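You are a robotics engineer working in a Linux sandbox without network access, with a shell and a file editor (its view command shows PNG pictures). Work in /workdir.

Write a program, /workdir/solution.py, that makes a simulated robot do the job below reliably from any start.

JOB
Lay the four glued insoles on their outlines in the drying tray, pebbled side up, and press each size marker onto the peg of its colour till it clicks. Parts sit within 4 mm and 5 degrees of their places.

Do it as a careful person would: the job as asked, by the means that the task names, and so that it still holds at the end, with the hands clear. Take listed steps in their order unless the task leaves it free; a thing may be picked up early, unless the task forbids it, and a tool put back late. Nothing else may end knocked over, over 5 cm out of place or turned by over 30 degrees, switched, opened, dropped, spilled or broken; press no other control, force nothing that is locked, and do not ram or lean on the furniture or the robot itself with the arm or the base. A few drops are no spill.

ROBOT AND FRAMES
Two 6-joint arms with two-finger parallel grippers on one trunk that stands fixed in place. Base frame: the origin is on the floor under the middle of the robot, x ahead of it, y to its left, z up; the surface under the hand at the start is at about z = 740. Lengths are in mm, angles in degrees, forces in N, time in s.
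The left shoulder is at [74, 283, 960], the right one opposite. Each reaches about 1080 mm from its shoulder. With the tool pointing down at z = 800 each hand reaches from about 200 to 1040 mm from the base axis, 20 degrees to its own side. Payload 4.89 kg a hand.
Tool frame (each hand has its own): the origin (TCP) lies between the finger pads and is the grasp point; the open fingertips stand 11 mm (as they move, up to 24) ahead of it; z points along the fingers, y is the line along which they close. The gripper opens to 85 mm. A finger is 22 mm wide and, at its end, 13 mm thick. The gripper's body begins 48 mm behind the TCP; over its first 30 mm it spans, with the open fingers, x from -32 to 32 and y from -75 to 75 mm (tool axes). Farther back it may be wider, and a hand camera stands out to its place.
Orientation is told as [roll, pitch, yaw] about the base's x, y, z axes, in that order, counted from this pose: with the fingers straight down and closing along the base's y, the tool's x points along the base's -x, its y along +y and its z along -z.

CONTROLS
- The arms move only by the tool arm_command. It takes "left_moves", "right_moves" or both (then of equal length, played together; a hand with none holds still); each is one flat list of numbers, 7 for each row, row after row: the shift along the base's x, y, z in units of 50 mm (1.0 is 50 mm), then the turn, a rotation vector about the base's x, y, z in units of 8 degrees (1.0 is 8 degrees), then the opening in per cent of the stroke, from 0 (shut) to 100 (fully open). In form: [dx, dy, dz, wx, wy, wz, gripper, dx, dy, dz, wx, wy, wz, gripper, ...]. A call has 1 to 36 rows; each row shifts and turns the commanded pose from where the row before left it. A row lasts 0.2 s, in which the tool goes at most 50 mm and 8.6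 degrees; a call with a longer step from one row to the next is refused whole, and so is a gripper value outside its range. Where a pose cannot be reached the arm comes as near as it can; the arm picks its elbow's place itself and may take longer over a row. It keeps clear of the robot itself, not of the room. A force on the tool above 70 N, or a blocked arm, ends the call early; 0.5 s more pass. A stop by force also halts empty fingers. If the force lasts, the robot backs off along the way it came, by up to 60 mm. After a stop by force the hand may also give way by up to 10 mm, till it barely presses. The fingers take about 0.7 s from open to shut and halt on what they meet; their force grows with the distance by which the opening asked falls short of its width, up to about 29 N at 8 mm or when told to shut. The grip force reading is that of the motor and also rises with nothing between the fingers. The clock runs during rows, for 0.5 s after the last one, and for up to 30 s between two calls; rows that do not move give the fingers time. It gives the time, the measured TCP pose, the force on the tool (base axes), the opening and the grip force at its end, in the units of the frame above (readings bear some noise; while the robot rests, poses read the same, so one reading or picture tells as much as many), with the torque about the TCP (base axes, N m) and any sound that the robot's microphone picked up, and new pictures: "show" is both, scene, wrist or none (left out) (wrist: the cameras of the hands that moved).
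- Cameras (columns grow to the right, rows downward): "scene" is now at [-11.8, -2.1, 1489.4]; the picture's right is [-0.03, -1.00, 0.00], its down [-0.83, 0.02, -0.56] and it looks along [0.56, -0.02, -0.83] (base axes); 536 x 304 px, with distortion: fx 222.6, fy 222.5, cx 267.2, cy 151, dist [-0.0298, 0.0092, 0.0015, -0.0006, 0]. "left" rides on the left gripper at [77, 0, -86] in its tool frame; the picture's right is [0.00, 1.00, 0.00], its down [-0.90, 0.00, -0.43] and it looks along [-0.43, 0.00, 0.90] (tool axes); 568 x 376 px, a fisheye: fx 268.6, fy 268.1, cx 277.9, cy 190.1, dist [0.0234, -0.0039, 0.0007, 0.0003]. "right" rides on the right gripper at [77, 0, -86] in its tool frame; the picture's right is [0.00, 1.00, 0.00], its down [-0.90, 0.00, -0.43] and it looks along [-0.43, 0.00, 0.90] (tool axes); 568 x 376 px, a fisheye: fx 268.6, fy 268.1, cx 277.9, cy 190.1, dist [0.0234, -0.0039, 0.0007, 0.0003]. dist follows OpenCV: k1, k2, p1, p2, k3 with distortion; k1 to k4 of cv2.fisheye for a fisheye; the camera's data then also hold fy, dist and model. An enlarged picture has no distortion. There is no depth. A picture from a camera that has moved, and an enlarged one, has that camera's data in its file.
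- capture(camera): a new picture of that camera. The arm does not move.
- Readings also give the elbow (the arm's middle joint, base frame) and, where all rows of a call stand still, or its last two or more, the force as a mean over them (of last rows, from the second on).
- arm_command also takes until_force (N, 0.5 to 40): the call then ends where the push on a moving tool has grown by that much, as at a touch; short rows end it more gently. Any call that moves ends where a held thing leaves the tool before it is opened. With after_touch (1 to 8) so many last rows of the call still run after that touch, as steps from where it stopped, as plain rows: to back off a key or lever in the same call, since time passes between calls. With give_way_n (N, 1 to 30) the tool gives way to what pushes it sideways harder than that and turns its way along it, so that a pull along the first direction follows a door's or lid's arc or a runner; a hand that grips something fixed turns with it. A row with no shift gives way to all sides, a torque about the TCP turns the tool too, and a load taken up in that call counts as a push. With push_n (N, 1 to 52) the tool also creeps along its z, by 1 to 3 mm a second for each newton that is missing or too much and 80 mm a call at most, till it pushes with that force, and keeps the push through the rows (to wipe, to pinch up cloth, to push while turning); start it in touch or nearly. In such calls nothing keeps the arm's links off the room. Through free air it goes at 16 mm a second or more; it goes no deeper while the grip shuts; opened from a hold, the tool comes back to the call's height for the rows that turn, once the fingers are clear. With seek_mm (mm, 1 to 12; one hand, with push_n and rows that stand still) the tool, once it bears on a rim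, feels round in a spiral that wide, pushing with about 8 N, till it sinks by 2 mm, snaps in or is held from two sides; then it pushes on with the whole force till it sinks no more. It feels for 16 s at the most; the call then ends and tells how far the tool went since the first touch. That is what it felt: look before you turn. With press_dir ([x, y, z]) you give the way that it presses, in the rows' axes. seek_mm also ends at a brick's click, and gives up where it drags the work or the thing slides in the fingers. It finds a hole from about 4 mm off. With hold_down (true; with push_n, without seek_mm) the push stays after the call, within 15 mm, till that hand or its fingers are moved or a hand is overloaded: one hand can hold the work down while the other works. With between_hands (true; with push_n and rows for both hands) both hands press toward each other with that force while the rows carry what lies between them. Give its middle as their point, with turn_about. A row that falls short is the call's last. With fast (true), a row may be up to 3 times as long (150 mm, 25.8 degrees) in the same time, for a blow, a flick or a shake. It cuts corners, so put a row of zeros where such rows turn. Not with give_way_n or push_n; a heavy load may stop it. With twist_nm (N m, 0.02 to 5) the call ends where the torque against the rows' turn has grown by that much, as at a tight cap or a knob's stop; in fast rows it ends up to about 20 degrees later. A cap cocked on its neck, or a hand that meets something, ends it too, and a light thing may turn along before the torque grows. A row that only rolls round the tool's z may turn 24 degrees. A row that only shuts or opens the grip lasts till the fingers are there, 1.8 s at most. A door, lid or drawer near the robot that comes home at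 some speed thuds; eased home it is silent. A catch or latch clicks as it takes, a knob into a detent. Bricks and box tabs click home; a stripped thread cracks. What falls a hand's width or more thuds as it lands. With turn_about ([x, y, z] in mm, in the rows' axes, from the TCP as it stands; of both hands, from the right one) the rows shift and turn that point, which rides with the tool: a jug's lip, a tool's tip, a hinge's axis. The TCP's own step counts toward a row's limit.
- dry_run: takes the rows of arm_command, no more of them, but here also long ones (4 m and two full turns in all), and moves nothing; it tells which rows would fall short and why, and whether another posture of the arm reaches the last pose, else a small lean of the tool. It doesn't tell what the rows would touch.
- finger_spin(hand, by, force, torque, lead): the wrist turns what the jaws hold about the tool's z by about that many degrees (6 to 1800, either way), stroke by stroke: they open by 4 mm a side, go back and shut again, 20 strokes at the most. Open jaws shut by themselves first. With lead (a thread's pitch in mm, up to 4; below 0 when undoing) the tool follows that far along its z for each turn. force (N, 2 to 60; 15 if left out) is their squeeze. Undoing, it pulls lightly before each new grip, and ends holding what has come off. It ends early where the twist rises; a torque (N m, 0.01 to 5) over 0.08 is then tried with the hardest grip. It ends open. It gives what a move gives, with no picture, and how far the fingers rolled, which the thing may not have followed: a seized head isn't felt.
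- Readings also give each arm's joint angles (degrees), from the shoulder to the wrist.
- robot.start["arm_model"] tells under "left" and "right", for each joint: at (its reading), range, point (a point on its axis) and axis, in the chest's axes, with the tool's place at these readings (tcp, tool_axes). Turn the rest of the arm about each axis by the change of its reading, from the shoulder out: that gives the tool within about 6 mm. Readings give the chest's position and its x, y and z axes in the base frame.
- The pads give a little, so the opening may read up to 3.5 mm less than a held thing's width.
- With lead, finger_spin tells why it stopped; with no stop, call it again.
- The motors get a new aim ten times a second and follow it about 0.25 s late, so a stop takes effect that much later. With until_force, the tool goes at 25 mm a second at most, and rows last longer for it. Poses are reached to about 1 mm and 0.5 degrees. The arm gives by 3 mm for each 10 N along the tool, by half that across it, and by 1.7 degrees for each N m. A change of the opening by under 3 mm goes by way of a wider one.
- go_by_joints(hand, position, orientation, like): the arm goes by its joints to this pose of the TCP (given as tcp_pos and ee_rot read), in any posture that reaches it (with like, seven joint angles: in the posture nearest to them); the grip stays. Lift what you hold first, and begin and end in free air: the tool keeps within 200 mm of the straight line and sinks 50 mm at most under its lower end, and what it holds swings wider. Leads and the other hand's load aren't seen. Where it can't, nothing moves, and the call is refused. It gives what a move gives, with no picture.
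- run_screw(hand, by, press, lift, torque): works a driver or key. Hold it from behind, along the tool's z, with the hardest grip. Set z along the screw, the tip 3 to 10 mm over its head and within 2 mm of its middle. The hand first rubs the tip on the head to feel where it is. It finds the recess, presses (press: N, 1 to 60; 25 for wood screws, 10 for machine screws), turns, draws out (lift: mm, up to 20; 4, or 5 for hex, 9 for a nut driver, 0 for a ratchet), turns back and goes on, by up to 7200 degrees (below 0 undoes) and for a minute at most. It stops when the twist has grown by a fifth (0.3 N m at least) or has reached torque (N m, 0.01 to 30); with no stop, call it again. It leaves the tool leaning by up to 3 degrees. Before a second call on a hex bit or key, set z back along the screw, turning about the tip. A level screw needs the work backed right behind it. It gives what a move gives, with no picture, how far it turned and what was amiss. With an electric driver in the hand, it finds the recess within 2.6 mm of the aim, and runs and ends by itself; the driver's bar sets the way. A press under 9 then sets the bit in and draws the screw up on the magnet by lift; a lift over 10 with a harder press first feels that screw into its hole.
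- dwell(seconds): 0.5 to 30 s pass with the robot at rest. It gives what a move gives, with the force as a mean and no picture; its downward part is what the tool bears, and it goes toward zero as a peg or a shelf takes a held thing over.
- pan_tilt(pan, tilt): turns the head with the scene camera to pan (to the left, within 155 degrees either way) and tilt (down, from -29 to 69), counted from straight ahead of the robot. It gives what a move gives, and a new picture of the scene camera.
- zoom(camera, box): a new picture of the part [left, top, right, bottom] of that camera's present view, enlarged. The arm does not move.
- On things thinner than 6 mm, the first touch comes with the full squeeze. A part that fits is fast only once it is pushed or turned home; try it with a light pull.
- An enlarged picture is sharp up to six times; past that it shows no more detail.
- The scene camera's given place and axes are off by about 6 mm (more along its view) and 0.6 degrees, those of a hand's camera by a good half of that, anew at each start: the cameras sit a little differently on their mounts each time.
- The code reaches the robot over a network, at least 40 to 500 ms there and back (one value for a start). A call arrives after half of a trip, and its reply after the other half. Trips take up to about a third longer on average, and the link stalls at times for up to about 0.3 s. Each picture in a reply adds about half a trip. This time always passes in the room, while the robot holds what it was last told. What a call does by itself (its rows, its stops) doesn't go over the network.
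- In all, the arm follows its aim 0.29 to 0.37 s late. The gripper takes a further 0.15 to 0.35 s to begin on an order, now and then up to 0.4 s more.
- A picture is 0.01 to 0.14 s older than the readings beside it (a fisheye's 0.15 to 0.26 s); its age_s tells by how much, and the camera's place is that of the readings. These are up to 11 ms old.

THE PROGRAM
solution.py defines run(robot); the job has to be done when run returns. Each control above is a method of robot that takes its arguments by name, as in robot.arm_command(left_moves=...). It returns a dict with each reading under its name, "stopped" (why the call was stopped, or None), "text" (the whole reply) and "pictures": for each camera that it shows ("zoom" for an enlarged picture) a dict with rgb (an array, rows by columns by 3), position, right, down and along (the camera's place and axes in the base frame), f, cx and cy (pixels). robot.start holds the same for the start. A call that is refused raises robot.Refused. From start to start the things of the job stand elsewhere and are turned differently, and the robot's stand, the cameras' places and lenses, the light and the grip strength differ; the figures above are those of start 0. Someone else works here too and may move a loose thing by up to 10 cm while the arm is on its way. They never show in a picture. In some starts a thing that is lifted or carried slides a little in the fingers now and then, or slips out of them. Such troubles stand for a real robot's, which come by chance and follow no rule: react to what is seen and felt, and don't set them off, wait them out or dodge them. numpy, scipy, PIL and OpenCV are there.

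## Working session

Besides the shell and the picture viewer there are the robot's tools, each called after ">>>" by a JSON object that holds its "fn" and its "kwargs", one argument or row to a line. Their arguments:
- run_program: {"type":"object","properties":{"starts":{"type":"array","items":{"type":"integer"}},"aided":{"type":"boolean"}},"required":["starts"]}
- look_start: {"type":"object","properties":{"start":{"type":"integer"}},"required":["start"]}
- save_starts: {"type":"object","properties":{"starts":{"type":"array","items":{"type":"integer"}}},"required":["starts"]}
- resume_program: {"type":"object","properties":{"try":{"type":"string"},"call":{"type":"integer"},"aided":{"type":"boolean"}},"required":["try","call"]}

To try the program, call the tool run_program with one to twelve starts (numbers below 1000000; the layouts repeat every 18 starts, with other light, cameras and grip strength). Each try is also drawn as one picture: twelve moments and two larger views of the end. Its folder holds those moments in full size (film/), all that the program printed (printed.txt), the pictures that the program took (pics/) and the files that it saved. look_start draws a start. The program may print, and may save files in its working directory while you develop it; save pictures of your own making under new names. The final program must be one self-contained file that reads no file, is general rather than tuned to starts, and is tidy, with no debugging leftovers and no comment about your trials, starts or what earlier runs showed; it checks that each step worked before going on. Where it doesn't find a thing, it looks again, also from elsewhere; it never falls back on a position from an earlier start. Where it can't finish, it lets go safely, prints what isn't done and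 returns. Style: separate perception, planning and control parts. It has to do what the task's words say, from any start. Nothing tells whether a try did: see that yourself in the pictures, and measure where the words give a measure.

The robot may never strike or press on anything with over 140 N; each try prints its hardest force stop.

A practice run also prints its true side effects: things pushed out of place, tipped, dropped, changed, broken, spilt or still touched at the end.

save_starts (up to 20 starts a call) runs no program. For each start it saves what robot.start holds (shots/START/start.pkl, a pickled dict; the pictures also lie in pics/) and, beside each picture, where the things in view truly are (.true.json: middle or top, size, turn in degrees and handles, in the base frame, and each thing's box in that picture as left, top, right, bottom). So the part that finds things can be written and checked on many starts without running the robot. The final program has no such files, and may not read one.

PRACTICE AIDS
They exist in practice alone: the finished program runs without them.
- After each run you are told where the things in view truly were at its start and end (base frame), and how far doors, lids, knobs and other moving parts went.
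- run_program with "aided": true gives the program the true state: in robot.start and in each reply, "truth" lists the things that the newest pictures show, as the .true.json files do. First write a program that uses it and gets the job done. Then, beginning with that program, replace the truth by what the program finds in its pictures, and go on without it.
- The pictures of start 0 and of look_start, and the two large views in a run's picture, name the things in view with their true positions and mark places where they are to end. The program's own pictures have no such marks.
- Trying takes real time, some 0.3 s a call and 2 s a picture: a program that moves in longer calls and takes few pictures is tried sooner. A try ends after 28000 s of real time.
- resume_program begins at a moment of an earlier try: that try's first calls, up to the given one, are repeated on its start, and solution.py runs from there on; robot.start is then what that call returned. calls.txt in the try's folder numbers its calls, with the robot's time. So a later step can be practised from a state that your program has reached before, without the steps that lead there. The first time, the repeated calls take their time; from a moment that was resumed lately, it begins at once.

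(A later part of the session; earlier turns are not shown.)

```bash
cd /workdir/dev; sed -n 1,360p p3_control.py
```

```text
# ======================================================================================================
# Control
# ======================================================================================================

# Longest steps of a row, and heights over the table.
FREE_STEP, CARRY_STEP, CLOSE_STEP = 40.0, 24.0, 10.0
TRAVEL_HEIGHT = 100.0
INSOLE_CARRY_HEIGHT = 60.0
MARKER_CARRY_HEIGHT = 54.0
CLICK_FORCE = 14.0
FIRM_FORCES = (18.0, 27.0)
ATTEMPTS = 10
# Turn, distance and sideways lean of the hand.
CALIBRATION_VIEWS = ((135, 150, 0), (65, 110, 20), (0, 90, -20), (-135, 120, 0), (-65, 150, 10))


class Hand:
    """One arm's moves, fingers and camera."""

    def __init__(self, robot, name):
        self.robot, self.name = robot, name
        self.arm = Arm(name, robot.start)
        self.fix = CameraFix()
        self.reading = robot.start
        self.clicked = False
        self.reluctance = 3.0
        self.commanded, self.asked_opening = self.pose, STROKE
        self.lens = View(robot.start["pictures"][name], self.fix)
        self.camera_in_tool = inverse(self.pose) @ self.lens.stated

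    def read(self, key):
        return np.array(self.reading[f"{self.name}_{key}"])

    @property
    def pose(self):
        turn = Rotation.from_euler("xyz", self.read("ee_rot"), degrees=True).as_rotvec(degrees=True)
        return frame(self.read("tcp_pos"), turn) @ FINGERS_DOWN

    def listen(self):
        """Note whether a catch was last heard to snap in or to pop out."""
        heard = str(self.reading.get("heard"))
        snap, pop = max(heard.rfind("snap"), heard.rfind("click")), heard.rfind("pop")
        if snap != pop:
            self.clicked = snap > pop

    def moves(self, poses):
        rows = [(*(origin(end) - origin(start)) / 50, *turn_between(start, end) / 8, 100 * self.asked_opening / STROKE)
                for start, end in zip([self.commanded] + poses, poses)]
        return {f"{self.name}_moves": [float(value) for row in rows for value in row]}

    def play(self, poses, **options):
        """Run poses as rows. Readings carry the joints' backlash, so they only nudge the commanded pose."""
        self.reading = self.robot.arm_command(**self.moves(poses), **options)
        self.listen()
        on_course = not self.reading["stopped"] and is_near(self.pose, poses[-1], 3, 1.5)
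        self.commanded = blended(poses[-1], self.pose, 0.2 if on_course else 1)
        return self.reading["stopped"]

    def can_follow(self, goals):
        poses = []
        for start, end in zip([self.commanded] + goals, goals):
            sweep = list(chain(*self.arm.sweep(start, end, FREE_STEP)))
            poses += sweep[::-len(sweep) // 8][::-1]
        return "fall short" not in self.robot.dry_run(**self.moves(poses))["text"]

    def move(self, goal, step=FREE_STEP, pivot=(0, 0, 0)):
        for leg in self.arm.sweep(self.commanded, goal, step, pivot):
            stopped = self.play(leg + leg[-1:])
            if stopped:
                raise Setback(f"a move was cut short: {stopped}")
        if not is_near(self.pose, goal, 6, 3):
            raise Setback(f"the {self.name} hand did not arrive")

    def rise(self, z, step=FREE_STEP):
        if self.pose[2, 3] < z - 12:
            self.move(at_height(self.commanded, z), step)

    def travel(self, goal, floor):
        """Go to a pose, crossing the table no lower than the floor."""
        self.rise(floor)
        self.move(at_height(goal, max(goal[2, 3], floor)))
        if goal[2, 3] < floor - 1:
            self.move(goal, CARRY_STEP)

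    def feel(self, goal, force):
        """Go slowly toward a pose close by; tells whether a force stopped the hand."""
        rows = min(int(norm(origin(goal) - origin(self.commanded)) / 3) + 1, 36)
        poses = [blended(self.commanded, goal, (row + 1) / rows) for row in range(rows)]
        return bool(self.play(poses, until_force=force))

    def seek_down(self, force):
        self.play([self.commanded] * 3, push_n=force, seek_mm=5, press_dir=[0, 0, -1])
        self.commanded = self.pose

    def set_opening(self, opening):
        self.asked_opening = min(opening, STROKE)
        self.play([self.commanded])

    def park(self, table_z):
        if not is_near(self.pose, self.arm.rest_pose(), 20, 10):
            self.travel(self.arm.rest_pose(), table_z + TRAVEL_HEIGHT)

    def look(self):
        view = View(self.robot.capture(camera=self.name)["pictures"][self.name], self.fix)
        for block in gripper_blocks(self.read("opening")):
            view.hide(mapped(self.pose, block))
        return view

    def look_closely(self, point):
        """An enlarged picture of what lies round a point."""
        middle = self.lens.project(point, self.pose @ self.camera_in_tool @ self.fix.mount)
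        corner = np.clip(middle - 60, 0, np.array(self.lens.clear.shape[::-1]) - 120)
        box = [int(value) for value in (*corner, *(corner + 120))]
        return View(self.robot.zoom(camera=self.name, box=box)["pictures"]["zoom"], self.fix)


class Observer:
    """Takes the cameras to where they see things, and keeps the workplace up to date."""

    def __init__(self, robot, hands, place):
        self.robot, self.hands, self.place = robot, hands, place
        self.head_fix = CameraFix()
        self.tray_is_exact = False

    # ---- Head camera ----

    def survey(self):
        """Find the tray, the board and the loose parts roughly. A hidden part keeps its place by the board."""
        for hand in self.hands:
            hand.park(self.place.table_z)
        wide = self.find_furniture()
        wanted = [part for part in INSOLES + MARKERS if part not in self.place.done]
        for area in (self.place.board, self.place.tray):
            if wanted:
                box = wide.box_round(mapped(area, lifted(rectangle(BOARD_HALF[0] + 130, BOARD_HALF[1] + 110))))
                view = View(self.robot.zoom(camera="scene", box=box)["pictures"]["zoom"], self.head_fix)
                wanted = [part for part in wanted if not self.search(view, area, part)]

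    def find_furniture(self):
        ahead = np.array([520, 0, self.place.table_z])
        for pan, down in (self.robot.start["head pan, tilt"], (0, 55), (-25, 55), (20, 55), (0, 42), (0, 68)):
            view = View(self.robot.pan_tilt(pan=pan, tilt=down)["pictures"]["scene"], self.head_fix)
            found = find_tray_and_board(view, self.place.laid(), ahead, (280, 600))
            if found:
                self.place.tray, self.head_fix.cast, self.tray_is_exact = found[0], view.cast, False
                self.place.move_board(found[1])
                return view
        raise Setback("the tray and the board are not in sight")

    def search(self, view, area, part):
        """Look for a part on and round the board or the tray; tells whether it was found."""
        if part in INSOLES:
            fit = find_insole(view, part, origin(area), (250, 310), self.place.table_z)
            poses = [fit.pose] if fit and fit.support > 0.78 else []
        else:
            poses = [frame(spot) for spot in self.spots_of(part, view, origin(area), (250, 310))]
        if poses:
            self.place.loose[part] = poses[0]
        return bool(poses)

    def unprinted(self, view, marker):
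        return without_prints(view, marker.colour, self.place.tray, self.place.laid())

    def spots_of(self, marker, view, centre, span):
        centre = np.array([*centre[:2], self.place.table_z + 15])
        return marker_spots(self.unprinted(view, marker), marker.colour, centre, span)

    # ---- Hand cameras ----

    def engage(self, hand):
        """Make a hand ready for work: the other one out of its way, its camera calibrated, the tray measured."""
        for other in self.hands:
            if other is not hand:
                other.park(self.place.table_z)
        if not hand.fix.calibrated:
            self.calibrate(hand)
        if not self.tray_is_exact and not any(self.view_tray(hand, turn, 130) for turn in (0, 70, -70)):
            raise Setback("the tray is not in sight")
        return hand

    def hand_for(self, point):
        """The hand that is best placed to look at a point."""
        def cost(hand):
            pose = hand.arm.viewpoint(point, hand.arm.azimuth(point), 100)
            return np.inf if pose is None else norm(lean_and_yaw(pose)[0]) + 8 * hand.reluctance

        hand = min(self.hands, key=cost)
        if np.isinf(cost(hand)):
            raise Setback("it lies out of reach")
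        return self.engage(hand)

    def aim(self, hand, target, yaw, distance, lean=(0, 0, 0)):
        """Take a hand's camera to a viewpoint; tells whether it could."""
        pose = hand.arm.viewpoint(target, yaw, distance, lean)
        if pose is None or not hand.can_follow([pose]):
            return False
        hand.travel(pose, min(pose[2, 3], self.place.table_z + TRAVEL_HEIGHT))
        return True

    def view_tray(self, hand, turn, distance, lean=0):
        """Measure the tray from a viewpoint over it; gives the sighting, or None."""
        toward_arm = lifted((hand.arm.base - origin(self.place.tray))[:2])
        target = origin(self.place.tray) + unit(toward_arm) * np.clip(norm(toward_arm) - 650, -60, 140)
        if not self.aim(hand, target, hand.arm.azimuth(target) + turn, distance, lean * X):
            return None
        view = hand.look()
        if not hand.fix.calibrated:
            hand.fix.cast = view.cast = floor_cast(view, self.place.tray)
        found = find_tray(view, self.place.laid(), self.place.tray)
        if found:
            self.place.tray, self.tray_is_exact = found[0], hand.fix.calibrated
        return found and found[1]

    def calibrate(self, hand):
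        """Learn how a hand's camera sits on its mount by viewing the tray's dots from all round."""
        for _ in range(3):
            sightings = [self.view_tray(hand, *viewpoint) for viewpoint in CALIBRATION_VIEWS]
            sightings = [sighting for sighting in sightings if sighting]
            if len(sightings) >= 4:
                mount, tray, misfit = solve_mount(sightings, self.place.tray)
                if misfit < 0.4:
                    hand.fix.mount, hand.fix.calibrated, hand.reluctance = mount, True, 0.0
                    self.place.tray, self.tray_is_exact = tray, True
                    return
        hand.reluctance += 20
        raise Setback(f"the {hand.name} camera could not be calibrated")

    def note_tray(self, view):
        """Renew the tray's pose from a view; tells whether the view shows it."""
        found = find_tray(view, self.place.laid(), self.place.tray)
        if found:
            self.place.tray = found[0]
        return bool(found)

    def look_at_tray(self, hand):
        """A view that shows the tray, from where the hand is or else from higher up."""
        for _ in range(3):
            view = hand.look()
            if self.note_tray(view):
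                return view
            hand.rise(hand.pose[2, 3] + 35, CLOSE_STEP)
        raise Setback("the tray is not where it was")

    def note_surroundings(self, view, point):
        """Renew the poses of the board and the tray where they lie next to a point."""
        def is_next_to(pose):
            return (np.abs(mapped(inverse(pose), point)[:2]) < np.add(BOARD_HALF, 60)).all()

        board = find_board(view, self.place.board) if is_next_to(self.place.board) else None
        if board is not None:
            self.place.move_board(board)
        if is_next_to(self.place.tray):
            self.note_tray(view)

    def last_seen(self, part):
        """Where to look for a part; one that the head camera missed is searched for from above."""
        for area in (self.place.board, self.place.tray):
            for x in (0, -120, 120):
                if self.place.pose_of(part) is None:
                    target = mapped(area, x * X)
                    hand = self.hand_for(target)
                    if self.aim(hand, target, 0, 220):
                        self.search(hand.look(), area, part)
        if self.place.pose_of(part) is None:
            raise Setback("it is not in sight")
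        return self.place.pose_of(part)

    def lose(self, part):
        del self.place.loose[part]
        raise Setback("it is not where it was")

    def inspect_insole(self, insole):
        """Measure an insole's pose from two sides."""
        place, views = self.place, []
        hand = self.hand_for(origin(self.last_seen(insole)))
        for side in (-1, 1, 0):
            pose = place.loose[insole]
            azimuth = hand.arm.azimuth(origin(pose))
            yaw = azimuth + (heading(pose) + 180 - azimuth) % 180 - 90
            target = mapped(frame(origin(pose), yaw * Z), (-15, 65 * side, 0))
            if len(views) == 2 or not self.aim(hand, target, yaw, 115):
                continue
            view = hand.look()
            if not views:
                self.note_surroundings(view, origin(pose))
            fit = fit_insole([view], insole, place.loose[insole], LYING_SLACK)
            if fit.support < 0.75:
                fit, views = find_insole(view, insole, origin(pose), 150, place.table_z), []
            if not fit or fit.support < 0.6:
                self.lose(insole)
            place.loose[insole] = fit.pose
            views.append(view)
        if not views or not self.measure_insole(views, insole):
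            raise Setback("its pose is unclear")
        pose = place.loose[insole]
        for view in views:
            view.hide(mapped(pose, insole.body()))
        for other in INSOLES:
            if other is not insole and other in place.loose and norm(origin(place.loose[other]) - origin(pose)) < 130:
                self.measure_insole(views, other)
        return pose

    def measure_insole(self, views, insole):
        """Renew an insole's pose from several views; tells whether they bear it out."""
        guess = self.place.loose[insole]
        fit = lying_insole(views, insole, guess, self.place.insole_levels(origin(guess)))
        if fit.support > 0.7:
            self.place.loose[insole] = fit.pose
        return fit.support > 0.7

    def inspect_marker(self, marker):
        """Measure a marker's pose from three sides."""
        place = self.place
        hand = self.hand_for(origin(self.last_seen(marker)))
        spot = origin(place.loose[marker])
        for _ in range(3):
            if not self.aim(hand, spot, hand.arm.azimuth(spot), 110):
                raise Setback("it lies out of reach")
            view = hand.look()
            self.note_surroundings(view, spot)
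            spots = self.spots_of(marker, view, spot, 130)
            if not spots:
                self.lose(marker)
            aimed, spot = spot, min(spots, key=lambda other: norm(other - spot))
            if norm(spot - aimed) < 30:
                break
        sightings = [self.sight_marker(hand, marker, spot, hand.arm.azimuth(spot) + turn) for turn in (0, 110, -110)]
        sightings = [sighting for sighting in sightings if sighting]
        if len(sightings) < 2:
            raise Setback("it is not seen from two sides")
        pose = marker_axis(sightings, spot)
        for yaw, lean in hand.arm.end_views(pose):
            if all(abs(sighting.facing(pose)) < 0.55 for sighting in sightings):
                sightings += filter(None, [self.sight_marker(hand, marker, origin(pose), yaw, lean)])
        pose, error = resolve_marker(sightings, pose)
        if error > 1.2:
            raise Setback("its pose is unclear")
        place.loose[marker] = pose

    def silhouette(self, hand, marker, spot):
        return MarkerSighting(self.unprinted(hand.look_closely(spot), marker), marker.colour, spot)

    def sight_marker(self, hand, marker, spot, yaw, lean=(0, 0, 0)):
        if self.aim(hand, spot, yaw, 85, lean):
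            sighting = self.silhouette(hand, marker, spot)
            return sighting if sighting.found else None
        return None

    def check_marker(self, marker):
        """Whether a marker sits on its peg."""
        peg = origin(marker.seat(self.place.tray))
        hand = self.hand_for(peg)
        for turn in (0, 90, -90):
            if self.aim(hand, peg, hand.arm.azimuth(peg) + turn, 75):
                self.look_at_tray(hand)
                if shows_mounted(hand.look_closely(origin(marker.seat(self.place.tray))), marker, self.place.tray):
                    return True
        return False
```

```bash
cd /workdir/dev; sed -n 360,700p p3_control.py
```

```text
@dataclass
class Load:
    """A part in a hand: its pose in the tool's frame, and the tool's way from where the part can be set down."""
    hand: Hand
    grasp: Grasp
    held: np.ndarray
    trail: list

    @property
    def pose(self):
        return self.hand.pose @ self.held

    def is_held(self):
        return -self.grasp.play < self.hand.read("opening") - self.grasp.width < 5

    def check(self):
        if not self.is_held():
            raise Setback("it is not held in the fingers")

    def carry(self, goal, step):
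        tool = goal @ inverse(self.held)
        self.hand.move(tool, step, origin(self.held))
        self.trail.append(tool)
        self.check()

    def lift(self, z):
        self.carry(at_height(self.pose, max(z, self.pose[2, 3] + 25)), CLOSE_STEP)

    def lower(self, goal, force):
        self.hand.feel(goal @ inverse(self.held), force)

    def put_back(self):
        hand = self.hand
        height = max(pose[2, 3] for pose in (hand.commanded, *self.trail))
        for pose in (hand.commanded, *self.trail[::-1]):
            if not is_near(at_height(pose, height), hand.commanded, 3, 2):
                hand.move(at_height(pose, height), CARRY_STEP)
        hand.feel(shifted(self.trail[0], -3 * Z), 2.5)


class Job:
    def __init__(self, robot):
        self.robot = robot
        self.place = Workplace()
        self.hands = [Hand(robot, "right"), Hand(robot, "left")]
        self.observer = Observer(robot, self.hands, self.place)
        self.load = None

    def carry_out(self):
        self.attempt("survey", self.observer.survey)
        for _ in range(3):
            for part in self.place.work_order():
                if part not in self.place.done:
                    self.attempt(part.name, self.lay_insole if part in INSOLES else self.mount_marker, part)
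            for part in INSOLES + MARKERS:
                self.attempt(f"check of the {part.name}", self.review, part)
            if not self.undone():
                return

    def undone(self):
        return [part.name for part in INSOLES + MARKERS if part not in self.place.done]

    def attempt(self, title, step, *arguments):
        """Run a step; after a setback get clear, look round again and repeat it."""
        for turn in range(ATTEMPTS):
            try:
                if turn:
                    self.get_clear()
                    self.observer.survey()
                return step(*arguments)
            except (Setback, self.robot.Refused) as trouble:
                print(f"{title}: {trouble}")
        raise Setback(f"{title} did not work")

    def get_clear(self):
        """Set down what is held, and lift the hands off the work."""
        if self.load:
            try:
                if self.load.is_held():
                    self.load.put_back()
            except (Setback, self.robot.Refused) as trouble:
                print(f"setting a part down: {trouble}")
            self.let_go()
        for hand in self.hands:
            hand.rise(self.place.table_z + TRAVEL_HEIGHT, CLOSE_STEP)

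    def choose(self, planner, part):
        """The best transfer for a part that an arm can follow, and its hand."""
        for plan in planner([(hand.reluctance, hand.arm) for hand in self.hands], self.place, part):
            hand = self.observer.engage(next(hand for hand in self.hands if hand.arm is plan.arm))
            if hand.can_follow([shifted(plan.pick, 50 * Z), plan.pick, shifted(plan.place, 50 * Z), plan.place]):
                return hand, plan
        self.place.shunned.clear()
        raise Setback("no grasp is free and in reach")

    def pick_up(self, hand, plan, part, look_again):
        """Hover over a part, see that it still lies there, and shut the fingers on it."""
        place, pose, grasp = self.place, self.place.loose[part], plan.grasp
        hover = mapped(pose, part.body())[:, 2].max() + 12 - mapped(plan.pick, tip_reach(grasp.opening) * Z)[2]
        hand.set_opening(grasp.opening)
        hand.travel(shifted(plan.pick, hover * Z), place.table_z + TRAVEL_HEIGHT)
        place.shun(plan.pick, grasp.opening)
        seen = look_again(pose)
        if seen is None or not is_near(seen, pose, 4, 4):
            raise Setback("it is not seen where it was")
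        pick = seen @ grasp.tool
        if not is_near(seen, pose, 1, 1):
            hand.move(shifted(pick, hover * Z), CLOSE_STEP)
        if hand.feel(pick, 3) and hand.pose[2, 3] > pick[2, 3] + 2.5:
            place.shun(hand.pose, grasp.opening)
            raise Setback("a finger met something on the way down")
        held = inverse(hand.pose) @ seen
        self.load = Load(hand, grasp, shifted(held, (inverse(grasp.tool)[1, 3] - held[1, 3]) * Y), [pick])
        hand.set_opening(0)
        self.load.check()
        place.shunned.clear()
        del place.loose[part]
        return self.load

    def let_go(self):
        load, self.load = self.load, None
        load.hand.set_opening(load.grasp.width + RELEASE_GAP)
        load.hand.rise(self.place.table_z + TRAVEL_HEIGHT, CLOSE_STEP)

    # ---- Insoles ----

    def lay_insole(self, insole):
        self.review(insole)
        if insole in self.place.done:
            return
        hand, plan = self.choose(insole_transfers, insole)

        def look_again(pose):
            fit = fit_insole([hand.look()], insole, pose, FLAT_SLACK)
            return fit.pose if fit.support > 0.7 else None

        load = self.pick_up(hand, plan, insole, look_again)
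        load.lift(self.place.table_z + INSOLE_CARRY_HEIGHT)
        load.carry(at_height(insole.seat(self.place.tray), load.pose[2, 3]), CARRY_STEP)
        self.lower_insole(load, insole)
        self.place.loose[insole] = insole.seat(self.place.tray)
        self.let_go()
        self.confirm(insole)

    def align_insole(self, load, insole):
        """Bring a held insole just over its pins, going by one picture of both it and the tray."""
        hand, carry_z = load.hand, self.place.table_z + INSOLE_CARRY_HEIGHT
        for _ in range(6):
            fit = held_insole(self.observer.look_at_tray(hand), insole, load.pose)
            if fit.support < 0.6:
                raise Setback("it is not seen in the fingers")
            load.held = inverse(hand.pose) @ fit.pose
            hover = shifted(insole.seat(self.place.tray), TRAY_PIN_TOP * Z)
            if is_near(fit.pose, hover, 1.3, 0.7):
                return
            if norm((origin(hover) - origin(fit.pose))[:2]) > 12:
                hand.rise(hand.pose[2, 3] + carry_z - fit.pose[2, 3], CLOSE_STEP)
                load.carry(at_height(hover, load.pose[2, 3]), CLOSE_STEP)
                continue
            load.carry(hover, CLOSE_STEP)
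            if is_near(fit.pose, hover, 2.5, 1.2):
                return
        raise Setback("it could not be brought over its outline")

    def lower_insole(self, load, insole):
        for _ in range(4):
            self.align_insole(load, insole)
            hover, seat = load.pose, insole.seat(self.place.tray)
            load.lower(shifted(seat, -1.5 * Z), 2.5)
            if load.pose[2, 3] < seat[2, 3] + 5:
                return
            load.carry(shifted(hover, 8 * Z), CLOSE_STEP)
        raise Setback("it catches on the tray's pins")

    # ---- Markers ----

    def mount_marker(self, marker):
        place = self.place
        if place.pose_of(marker) is None or is_near(place.pose_of(marker), marker.seat(place.tray), 35, 180):
            self.review(marker)
        for _ in range(6):
            if marker not in place.done:
                self.move_marker(marker)
        if marker not in place.done:
            raise Setback("it could not be stood upright within reach of its peg")
        if marker not in place.clicked:
            self.press_from_above(marker)

    def move_marker(self, marker):
        """Take a marker to its peg, or else set it down where a better grasp can be had."""
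        self.observer.inspect_marker(marker)
        hand, plan = self.choose(marker_transfers, marker)

        def look_again(pose):
            return resting_marker(self.observer.silhouette(hand, marker, origin(pose)), pose)

        load = self.pick_up(hand, plan, marker, look_again)
        load.lift(self.place.table_z + MARKER_CARRY_HEIGHT)
        load.trail = [marker_refuge(self.place, hand.pose, load.held)]
        if plan.to_seat:
            self.press_on_peg(load, marker, inverse(marker.seat(self.place.tray)) @ plan.goal)
        else:
            self.stand_on_board(load, marker, plan.goal)

    def stand_on_board(self, load, marker, goal):
        over_goal = at_height(goal, load.pose[2, 3])
        load.carry(shifted(load.pose, origin(over_goal) - origin(load.pose)), CARRY_STEP)
        load.carry(over_goal, CARRY_STEP)
        load.carry(shifted(goal, 12 * Z), CLOSE_STEP)
        load.lower(shifted(goal, -3 * Z), 2)
        self.place.loose[marker] = goal
        self.let_go()

    def press_on_peg(self, load, marker, spin):
        """Carry an upright marker to its peg, turned by spin about it, and click it home."""
        place, hand, start = self.place, load.hand, load.pose
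        *route, halt = [np.array([*point[:2], start[2, 3]]) for point in marker_route(place, marker, origin(start))]
        for point in route:
            load.carry(shifted(start, point - origin(start)), CARRY_STEP)
        for _ in range(3):
            goal = marker.seat(place.tray) @ spin
            load.carry(shifted(goal, halt - origin(goal)), CARRY_STEP)
            held = held_marker(self.observer.silhouette(hand, marker, origin(load.pose)), hand.pose, load.held)
            if held is None:
                raise Setback("it has slid far in the fingers")
            load.held = held
            if self.push_home(load, self.align_marker(load, marker, spin)):
                break
            load.carry(at_height(load.pose, halt[2]), CLOSE_STEP)
        else:
            raise Setback("it does not go down on its peg")
        place.loose[marker] = marker.seat(place.tray)
        self.let_go()
        if hand.clicked:
            place.clicked.add(marker)
        self.confirm(marker)

    def align_marker(self, load, marker, spin):
        """Bring a held marker just over its peg; gives the pose at which it will be home."""
        self.observer.look_at_tray(load.hand)
        for _ in range(3):
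            aimed = marker.seat(self.place.tray) @ spin
            load.carry(at_height(aimed, load.pose[2, 3]), CARRY_STEP)
            self.observer.look_at_tray(load.hand)
            goal = marker.seat(self.place.tray) @ spin
            if is_near(goal, aimed, 3, 2):
                load.carry(shifted(goal, (PEG_TOP - PEG_SEAT + 4) * Z), CLOSE_STEP)
                return goal
        raise Setback("the tray does not stay in place")

    def push_home(self, load, goal):
        """Push a marker down its peg, feeling for the peg if it bears on it; tells whether it went down."""
        hand = load.hand

        def is_down():
            return hand.clicked or load.pose[2, 3] < goal[2, 3] + 4

        hand.clicked = False
        load.lower(shifted(goal, -5 * Z), 7)
        load.check()
        if not is_down():
            hand.seek_down(12)
        if is_down() and not hand.clicked:
            hand.feel(shifted(hand.commanded, -9 * Z), CLICK_FORCE)
        return is_down()

    def press_from_above(self, marker):
        """Press with shut fingers on a marker that sits on its peg but was not heard to click."""
        hand = self.observer.hand_for(origin(marker.seat(self.place.tray)))
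        top = mapped(marker.seat(self.place.tray), MARKER_HALF_HEIGHT * Z)
        pressing = hand.arm.viewpoint(top, hand.arm.azimuth(top), tip_reach(0))
        if pressing is None:
            raise Setback("its peg is out of reach")
        hand.set_opening(0)
        hand.travel(shifted(pressing, 12 * Z), self.place.table_z + TRAVEL_HEIGHT)
        hand.clicked = False
        for force in FIRM_FORCES:
            if not hand.clicked and not hand.feel(shifted(pressing, -15 * Z), force):
                raise Setback("the fingers did not meet it")
        hand.rise(self.place.table_z + TRAVEL_HEIGHT, CLOSE_STEP)
        hand.set_opening(STROKE / 2)
        self.place.clicked.add(marker)
        self.confirm(marker)

    # ---- Checks ----

    def review(self, part):
        """Look at a part and note whether it is in its place."""
        place = self.place
        if part in place.done:
            place.loose[part] = place.pose_of(part)
            place.done.discard(part)
        if part in INSOLES:
            in_place = is_seated(part, self.observer.inspect_insole(part), place.tray)
        else:
            in_place = self.observer.check_marker(part)
        if in_place:
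            place.done.add(part)
            place.loose.pop(part, None)
        else:
            place.clicked.discard(part)

    def confirm(self, part):
        self.review(part)
        if part not in self.place.done:
            raise Setback("it does not sit in its place")


def run(robot):
    job = Job(robot)
    try:
        job.carry_out()
    except Setback as trouble:
        print(f"Stopped: {trouble}.")
    try:
        job.get_clear()
        for hand in job.hands:
            hand.park(job.place.table_z)
    except (Setback, robot.Refused) as trouble:
        print(f"The hands could not be parked: {trouble}.")
    print("Not done: " + ", ".join(job.undone()) if job.undone() else "All insoles and markers are in their places.")
```

```bash
cd /workdir/dev; sed -n 1,400p p1_perception.py
```

```text
# ======================================================================================================
# Perception
# ======================================================================================================

# Surface colours as log(red / green) and log(blue / green), counted from the grey of the tray's floor.
COLOURS = {"grey": (0.0, 0.0), "blue": (-0.20, 0.13), "green": (-0.16, -0.11), "wood": (0.18, -0.25),
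           "yellow": (0.18, -0.80), "red": (0.62, -0.08)}
LABEL = {name: index for index, name in enumerate(COLOURS)}
UNSEEN = len(COLOURS)
NEUTRAL_CAST, COOL_CAST, WARM_CAST = np.array([(0.03, -0.08), (-0.05, 0.03), (0.11, -0.19)])


@dataclass
class CameraFix:
    """What has been learnt of a camera: how it sits on its mount, and its colour cast."""
    mount: np.ndarray = field(default_factory=frame)
    cast: np.ndarray = field(default_factory=NEUTRAL_CAST.copy)
    calibrated: bool = False


class View:
    """A picture with its camera's geometry."""

    def __init__(self, picture, fix):
        self.picture = picture
        self.rgb = np.asarray(picture["rgb"], np.float32)
        self.cast = fix.cast
        self.stated = frame_of_axes(picture["position"], picture["right"], picture["down"], picture["along"])
        self.pose = self.stated @ fix.mount
        self.clear = np.ones(self.rgb.shape[:2], np.uint8)
        if picture.get("model") == "fisheye":
            rows, columns = np.indices(self.clear.shape)
            self.clear[np.hypot(columns - picture["cx"], rows - picture["cy"]) > 1.1 * picture["f"]] = 0

    def project(self, points, camera=None):
        """The pixels (column, row) at which points appear."""
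        camera = self.pose if camera is None else camera
        local = (np.asarray(points, float) - origin(camera)) @ camera[:3, :3]
        picture, model = self.picture, self.picture.get("model")
        if model == "fisheye":
            k = picture["dist"]
            off_axis = np.hypot(local[..., 0], local[..., 1]) + 1e-9
            angle = np.arctan2(off_axis, local[..., 2])
            spread = angle * np.polyval([k[3], k[2], k[1], k[0], 1], angle ** 2) / off_axis
            x, y = local[..., 0] * spread, local[..., 1] * spread
        else:
            depth = np.maximum(local[..., 2], 1.0)
            x, y = local[..., 0] / depth, local[..., 1] / depth
            if model == "radial":
                k1, k2, p1, p2, k3 = picture["dist"]
                r2 = x * x + y * y
                spread = np.polyval([k3, k2, k1, 1], r2)
                x, y = (x * spread + 2 * p1 * x * y + p2 * (r2 + 2 * x * x),
                        y * spread + p1 * (r2 + 2 * y * y) + 2 * p2 * x * y)
        return np.stack([picture["f"] * x + picture["cx"], picture.get("fy", picture["f"]) * y + picture["cy"]], -1)

    def pixel_size(self, point):
        return norm(point - origin(self.pose), axis=-1) / self.picture["f"]

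    def cells(self, points):
        return np.clip(self.project(points), -5000, 5000).astype(np.float32)[:, ::-1]

    def hide(self, points):
        """Leave out of all later searches whatever a convex body covers."""
        fill(self.clear, cv2.convexHull(self.cells(points).copy())[:, 0], 0)

    def sample(self, points):
        """The colours at a two-dimensional array of points, and which of them are in sight."""
        pixels = np.clip(self.project(points), -1e4, 1e4).astype(np.float32)
        rgb = cv2.remap(self.rgb, pixels, None, cv2.INTER_LINEAR, borderMode=cv2.BORDER_REPLICATE)
        return rgb, cv2.remap(self.clear, pixels, None, cv2.INTER_NEAREST) > 0

    def chroma(self, rgb):
        logs = np.log(rgb + 8)
        return logs[..., [0, 2]] - logs[..., [1]] - self.cast

    def classify(self, rgb, seen=True):
        chroma = self.chroma(rgb)
        labels = np.argmin([np.square(chroma - colour).sum(-1) for colour in COLOURS.values()], axis=0)
        return np.where(seen & (rgb.max(-1) > 30), labels, UNSEEN)

    def labels(self, points):
        return self.classify(*self.sample(points))

    def box_round(self, points):
        """The part of this view, as [left, top, right, bottom], that holds the points."""
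        pixels = self.project(points).reshape(-1, 2)
        size = np.array(self.clear.shape[::-1])
        low = np.clip(pixels.min(0), 0, size - 40)
        return [int(value) for value in (*low, *np.clip(pixels.max(0), low + 40, size))]


def lightness(rgb):
    return np.log(rgb.mean(-1) + 8)


def refined(guess, misfit, slack, noise):
    """The pose near a guess with the least misfit; slack tells how far each of its six values may stray."""
    def pose_of(values):
        return guess @ frame(values[:3] * slack[:3], values[3:] * slack[3:])

    def residuals(values):
        errors = misfit(pose_of(values)) / noise
        return np.concatenate([np.sign(errors) * np.sqrt(4 * np.log1p(errors ** 2 / 4)), values])

    slack = np.asarray(slack, float)
    return pose_of(least_squares(residuals, np.full(6, 1e-3), method="lm", x_scale=1.0, max_nfev=200, ftol=1e-5).x)


# ---- Flat colour patterns ----------------------------------------------------------------------------

@dataclass
class Region:
    """Polygons at a height over a pattern's plane, and the colours expected in them."""
    polygons: list
    colours: list
    height: float = 0.0

    def votes(self, labels):
        """For or against, cell by cell. Blue counts for nothing where it is not expected: an insole may lie there."""
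        return np.float32([1 if name in self.colours else -(name != "blue") for name in COLOURS] + [0])[labels]


def region_masks(pattern, yaw, cell, half):
    """The cells of a pattern's regions; later ones lie on top."""
    canvas = np.full((2 * half + 1,) * 2, -1, np.int16)
    for index, region in enumerate(pattern):
        for polygon in region.polygons:
            fill(canvas, mapped(frame(turn=yaw * Z), lifted(polygon))[:, :2] / cell + half, index)
    return [np.float32(canvas == index) for index in range(len(pattern))]


def framed_sheet(half_size, colour, border):
    others = [name for name in COLOURS if name not in (colour, "blue")]
    return [Region([rectangle(*np.add(half_size, border))], others), Region([rectangle(*half_size)], [colour])]


def tray_pattern(laid):
    pattern = framed_sheet(TRAY_HALF, "grey", 16)
    for colour, peg in PEGS.items():
        outlines = [insole.outline(1) + insole.place for insole in INSOLES if insole.colour == colour]
        pattern.append(Region([circle(PEG_DISC_RADIUS, peg)] + outlines, [colour]))
    if laid:
        tops = [insole.outline(1) + insole.place for insole in laid]
        pattern.append(Region(tops, ["blue"], TRAY_RAIL_TOP + INSOLE_EDGE_HEIGHT / 2))
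    return pattern


BOARD_PATTERN = framed_sheet(BOARD_HALF, "wood", 20)


@dataclass
class Match:
    pose: np.ndarray
    agreement: float
    in_sight: float


def level_grid(centre, span, border, cell):
    """The cells within span (x, y) to either side of a centre, and their points with a border of more cells."""
    steps = np.ceil(np.broadcast_to(span, 2) / cell).astype(int)
    return steps, lifted(grid(*[np.arange(-n - border, n + border + 1) * cell for n in steps])) + centre


def best_peaks(scores, yaws, apart):
    """The peaks (yaw, row, column) of a stack of scores, the highest first, each at a place of its own."""
    while True:
        turn, row, column = np.unravel_index(np.argmax(scores), scores.shape)
        yield yaws[turn], row, column
        alike = np.abs(wrapped(yaws - yaws[turn])) < 15
        scores[alike, max(row - apart, 0):row + apart + 1, max(column - apart, 0):column + apart + 1] = -np.inf


def match_pattern(view, pattern, centre, span, yaws, cell):
    """The best level pose for a pattern within span of a centre."""
    half = int(norm(pattern[0].polygons[0], axis=1).max() / cell) + 1
    steps, points = level_grid(centre, span, half, cell)
    labels = {height: view.labels(points + height * Z) for height in {region.height for region in pattern}}
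    votes = [region.votes(labels[region.height]) for region in pattern]
    scores = np.array([sum(cv2.matchTemplate(vote, mask, cv2.TM_CCORR)
                           for vote, mask in zip(votes, region_masks(pattern, yaw, cell, half))) for yaw in yaws])
    turn, row, column = np.unravel_index(np.argmax(scores), scores.shape)
    window = np.s_[row:row + 2 * half + 1, column:column + 2 * half + 1]
    seen = np.concatenate([vote[window][mask > 0] != 0
                           for vote, mask in zip(votes, region_masks(pattern, yaws[turn], cell, half))])
    pose = frame(centre + lifted(((row, column) - steps) * cell), yaws[turn] * Z)
    return Match(pose, scores.max() / max(seen.sum(), 1), seen.mean())


def match_near(view, pattern, guess):
    """A pattern's pose, where it is known to within a finger's width."""
    rough = match_pattern(view, pattern, origin(guess), 21, heading(guess) + np.arange(-4, 4.1, 2), 3.0).pose
    return match_pattern(view, pattern, origin(rough), 4.5, heading(rough) + np.arange(-1.5, 1.6, 0.5), 1.5)


def match_round(view, pattern, guess):
    """A pattern's pose, where someone may have pushed it aside."""
    yaws = heading(guess) + np.arange(-48, 49, 4)
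    return match_near(view, pattern, match_pattern(view, pattern, origin(guess), 130, yaws, 6.0).pose)


def match_anywhere(view, pattern, centre, span):
    return match_near(view, pattern, match_pattern(view, pattern, centre, span, np.arange(0, 360, 4), 6.0).pose)


# ---- Tray and board ----------------------------------------------------------------------------------

@lru_cache
def tray_dots():
    """The dots of the tray's floor that stand well clear of everything else."""
    dots = grid(np.arange(-16, 17), np.arange(-11, 12)).reshape(-1, 2) * TRAY_DOT_PITCH
    keep_off = [insole.outline(5) + insole.place for insole in INSOLES]
    keep_off += [circle(PEG_DISC_RADIUS + 4, peg) for peg in PEGS.values()]
    keep_off += [circle(8, pin) for insole in INSOLES for pin in insole.pins()]
    keep_off += [rectangle(TRAY_HALF[0], 7, (0, y)) for y in TRAY_RAILS]
    return np.array([dot for dot in dots
                     if all(cv2.pointPolygonTest(np.float32(area), tuple(dot), False) < 0 for area in keep_off)])


def spot_dots(view, tray):
    """Pair the floor's dots with the dark spots seen next to where they should be: (dots, pixels)."""
    corner = -np.array(TRAY_HALF)
    rgb, seen = view.sample(mapped(tray, lifted(grid(*[np.arange(-half, half + 1) for half in TRAY_HALF]))))
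    light = lightness(rgb)
    darkness = ndimage.gaussian_filter(light, 3.2) - ndimage.gaussian_filter(light, 1.3)
    smooth = cv2.GaussianBlur(rgb, (0, 0), 1.5)
    on_floor = ndimage.binary_erosion(seen & (norm(view.chroma(smooth), axis=-1) < 0.2), iterations=3)
    dots, spots = [], []
    for dot in tray_dots():
        low = (dot - corner).astype(int) - 5
        window = darkness[low[0]:low[0] + 11, low[1]:low[1] + 11]
        peak = np.array(np.unravel_index(np.argmax(window), window.shape))
        row, column = low + peak
        if peak.min() == 0 or peak.max() == 10 or window.max() < 0.03 or not on_floor[row, column]:
            continue
        d = darkness[row - 1:row + 2, column - 1:column + 2]
        cross = (d[2, 2] + d[0, 0] - d[2, 0] - d[0, 2]) / 4
        bend = np.array([[d[2, 1] + d[0, 1] - 2 * d[1, 1], cross], [cross, d[1, 2] + d[1, 0] - 2 * d[1, 1]]])
        sharpest, flattest = np.linalg.eigvalsh(bend)
        if flattest < 0.4 * sharpest:
            dots.append(dot)
            spots.append(corner + (row, column) - np.linalg.solve(bend, [d[2, 1] - d[0, 1], d[1, 2] - d[1, 0]]) / 2)
    return lifted(np.reshape(dots, (-1, 2))), view.project(mapped(tray, lifted(np.reshape(spots, (-1, 2)))))


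@dataclass
class TraySighting:
    view: View
    dots: np.ndarray
    pixels: np.ndarray

    def misfit(self, tray, camera=None):
        return (self.view.project(mapped(tray, self.dots), camera) - self.pixels).ravel()

    def level_pose(self, guess):
        return refined(guess, self.misfit, (50, 50, 0, 0, 0, 10), 0.3)


def sight_dots(view, rough):
    """Lock on to the floor's dots, from the middle of those in sight outward: (apparent pose, sighting), or None."""
    pose = rough
    for radius in (80, 160, 500, 500):
        dots, pixels = spot_dots(view, pose)
        if len(dots) < 25:
            return None
        distance = norm(dots - np.median(dots, axis=0), axis=1)
        inner = distance <= max(radius, np.sort(distance)[20])
        pose = refined(pose, TraySighting(view, dots[inner], pixels[inner]).misfit, (5, 5, 4, 0.5, 0.5, 1), 0.4)
    errors = norm(TraySighting(view, dots, pixels).misfit(pose).reshape(-1, 2), axis=1)
    good = errors < 0.7
    return (pose, TraySighting(view, dots[good], pixels[good])) if good.sum() >= max(25, 0.6 * len(dots)) else None


def agreement(view, pattern, pose):
    return match_pattern(view, pattern, origin(pose), 0, [heading(pose)], 2.5).agreement


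def lock_on_tray(view, pattern, rough, last):
    """The tray's exact pose and its sighting, or None. The dots fix it but for whole steps, which the colours tell."""
    starts = [rough @ frame(lifted(step) * TRAY_DOT_PITCH) for step in product((0, 0.5), repeat=2)]
    pose, sighting = next(filter(None, (sight_dots(view, start) for start in starts)), (None, None))
    steps = lifted(list(product((0, -1, 1), repeat=2))) * TRAY_DOT_PITCH
    for _ in range(3 if sighting else 0):
        level = sighting.level_pose(frame((*origin(pose)[:2], rough[2, 3]), heading(pose) * Z))
        scores = [agreement(view, pattern, pose @ frame(step)) for step in steps]
        lead = -0.02 if is_near(level, last, 3.5, 1) else 0.03
        if scores[0] > max(max(scores[1:]) + lead, 0.45):
            return level, sighting
        step = steps[np.argmax(scores)]
        pose, sighting = pose @ frame(step), replace(sighting, dots=sighting.dots - step)
    return None


def find_tray(view, laid, last):
    """Look for the tray where it was, then near there, then all round; gives its pose and sighting, or None."""
    pattern = tray_pattern(laid)
    for search in (None, match_near, match_round):
        rough = search(view, pattern, last).pose if search else last
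        found = lock_on_tray(view, pattern, rough, last) if agreement(view, pattern, rough) > 0.42 else None
        if found:
            return found
    return None


def find_board(view, last):
    for search in (match_near, match_round):
        match = search(view, BOARD_PATTERN, last)
        if match.agreement > 0.75 and match.in_sight > 0.35:
            return match.pose
    return None


def floor_cast(view, tray):
    """A camera's colour cast, read off the tray's grey floor."""
    rgb, seen = view.sample(mapped(tray, lifted(tray_dots()))[None])
    chroma = view.chroma(rgb[seen & (rgb.max(-1) > 45)])
    grey = np.zeros(2)
    for radius in (0.28, 0.18):
        near = chroma[norm(chroma - grey, axis=1) < radius]
        grey = np.median(near, axis=0) if len(near) > 15 else grey
    return view.cast + grey


def find_tray_and_board(view, laid, centre, span):
    """Rough poses of both anywhere in a view, which takes on the colour cast of the tray's floor; or None."""
    for view.cast in (view.cast, COOL_CAST, WARM_CAST):
        tray = match_anywhere(view, tray_pattern(laid), centre + TRAY_FLOOR * Z, span)
        if tray.agreement > 0.45:
            view.cast = floor_cast(view, tray.pose)
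            board = match_anywhere(view, BOARD_PATTERN, centre + BOARD_THICKNESS * Z, span)
            if board.agreement > 0.5:
                return tray.pose, board.pose
    return None


def solve_mount(sightings, tray):
    """How a hand camera sits on its mount, from sightings of the resting tray: (mount, tray, misfit)."""
    def poses(values):
        return frame(values[:3], values[3:6]), tray @ frame(values[6:9], values[9] * Z)

    def residuals(values):
        mount, pose = poses(values)
        return [s.misfit(pose, s.view.stated @ mount) for s in sightings]

    slack = np.array([10, 10, 10, 1, 1, 1, 100, 100, 0.001, 100])
    values = least_squares(lambda v: np.concatenate(residuals(v) + [v / slack]),
                           np.zeros(10), loss="soft_l1", f_scale=0.5).x
    return *poses(values), max(np.median(np.abs(errors)) for errors in residuals(values))


# ---- Insoles -----------------------------------------------------------------------------------------

@dataclass
class InsoleFit:
    pose: np.ndarray
    support: float


def blueness(view, rgb):
    chroma = view.chroma(rgb)
    return np.clip(chroma[..., 1] - chroma[..., 0], -0.3, 0.36)


def edge_offsets(view, points, normals, reach, on_blue):
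    """Where the edge lies along each normal: (offsets, whether it was found, whether it is in sight).

    The edge is where blue ends; or, on blue, where a light rim gives way to the shade on another insole.
    """
    step = 0.25
    offsets = np.arange(-reach - 2, reach + 2 + step / 2, step)
    rgb, seen = view.sample(points[:, None] + normals[:, None] * offsets[:, None])
    blue = ndimage.gaussian_filter1d(blueness(view, rgb), 2, axis=1)
    profile = ndimage.gaussian_filter(lightness(rgb), (1.2, 2), mode=("wrap", "nearest")) if on_blue else blue
    fall, drop = -np.gradient(profile, axis=1)[:, 7:-7], profile[:, :-14] - profile[:, 14:]
    usable = seen[:, :-14] & seen[:, 7:-7] & seen[:, 14:]
    is_edge = (blue[:, :-14] > 0.17) & ((blue[:, 14:] >= 0.2) == on_blue) & (drop > 0.13)
    strength = np.where(usable & is_edge, fall, 0)
    best = np.argmax(strength * np.exp(-0.5 * (offsets[7:-7] / reach) ** 2), axis=1)
    weights = np.maximum(fall, 0) * (np.abs(np.arange(fall.shape[1]) - best[:, None]) <= 4) + 1e-9
    found = strength[np.arange(len(best)), best] > 0.005
    return weights @ offsets[7:-7] / weights.sum(1), found, usable[:, usable.shape[1] // 2]


def edge_misfit(view, insole, pose, reach):
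    """Find the insole's edge near a pose: (how far another pose misses each edge point, the points in sight)."""
    contour, outward = insole.contour()
    normals = lifted(outward) @ pose[:3, :3].T
    side_in_sight = ((mapped(inverse(pose), origin(view.pose))[:2] - contour) * outward).sum(1) > 0
    outer = lifted(contour, np.where(side_in_sight, 0.0, INSOLE_EDGE_HEIGHT))
    rim = lifted(contour, INSOLE_EDGE_HEIGHT)
    outer_offsets, on_outer, in_sight = edge_offsets(view, mapped(pose, outer), normals, reach, False)
    rim_offsets, on_rim, _ = edge_offsets(view, mapped(pose, rim), normals, reach, True)
    found, local = on_outer | on_rim, np.where(on_outer[:, None], outer, rim)
    points = mapped(pose, local)
    pixels = view.project(points + normals * np.where(on_outer, outer_offsets, rim_offsets)[:, None])[found]
    along = view.project(points + np.cross(pose[:3, 2], normals)) - view.project(points)
    across = (unit(along[:, ::-1] * (1, -1)) * (view.pixel_size(points) * np.where(on_outer, 1, 0.6))[:, None])[found]
    return (lambda other: ((view.project(mapped(other, local[found])) - pixels) * across).sum(1)), in_sight.sum()
```

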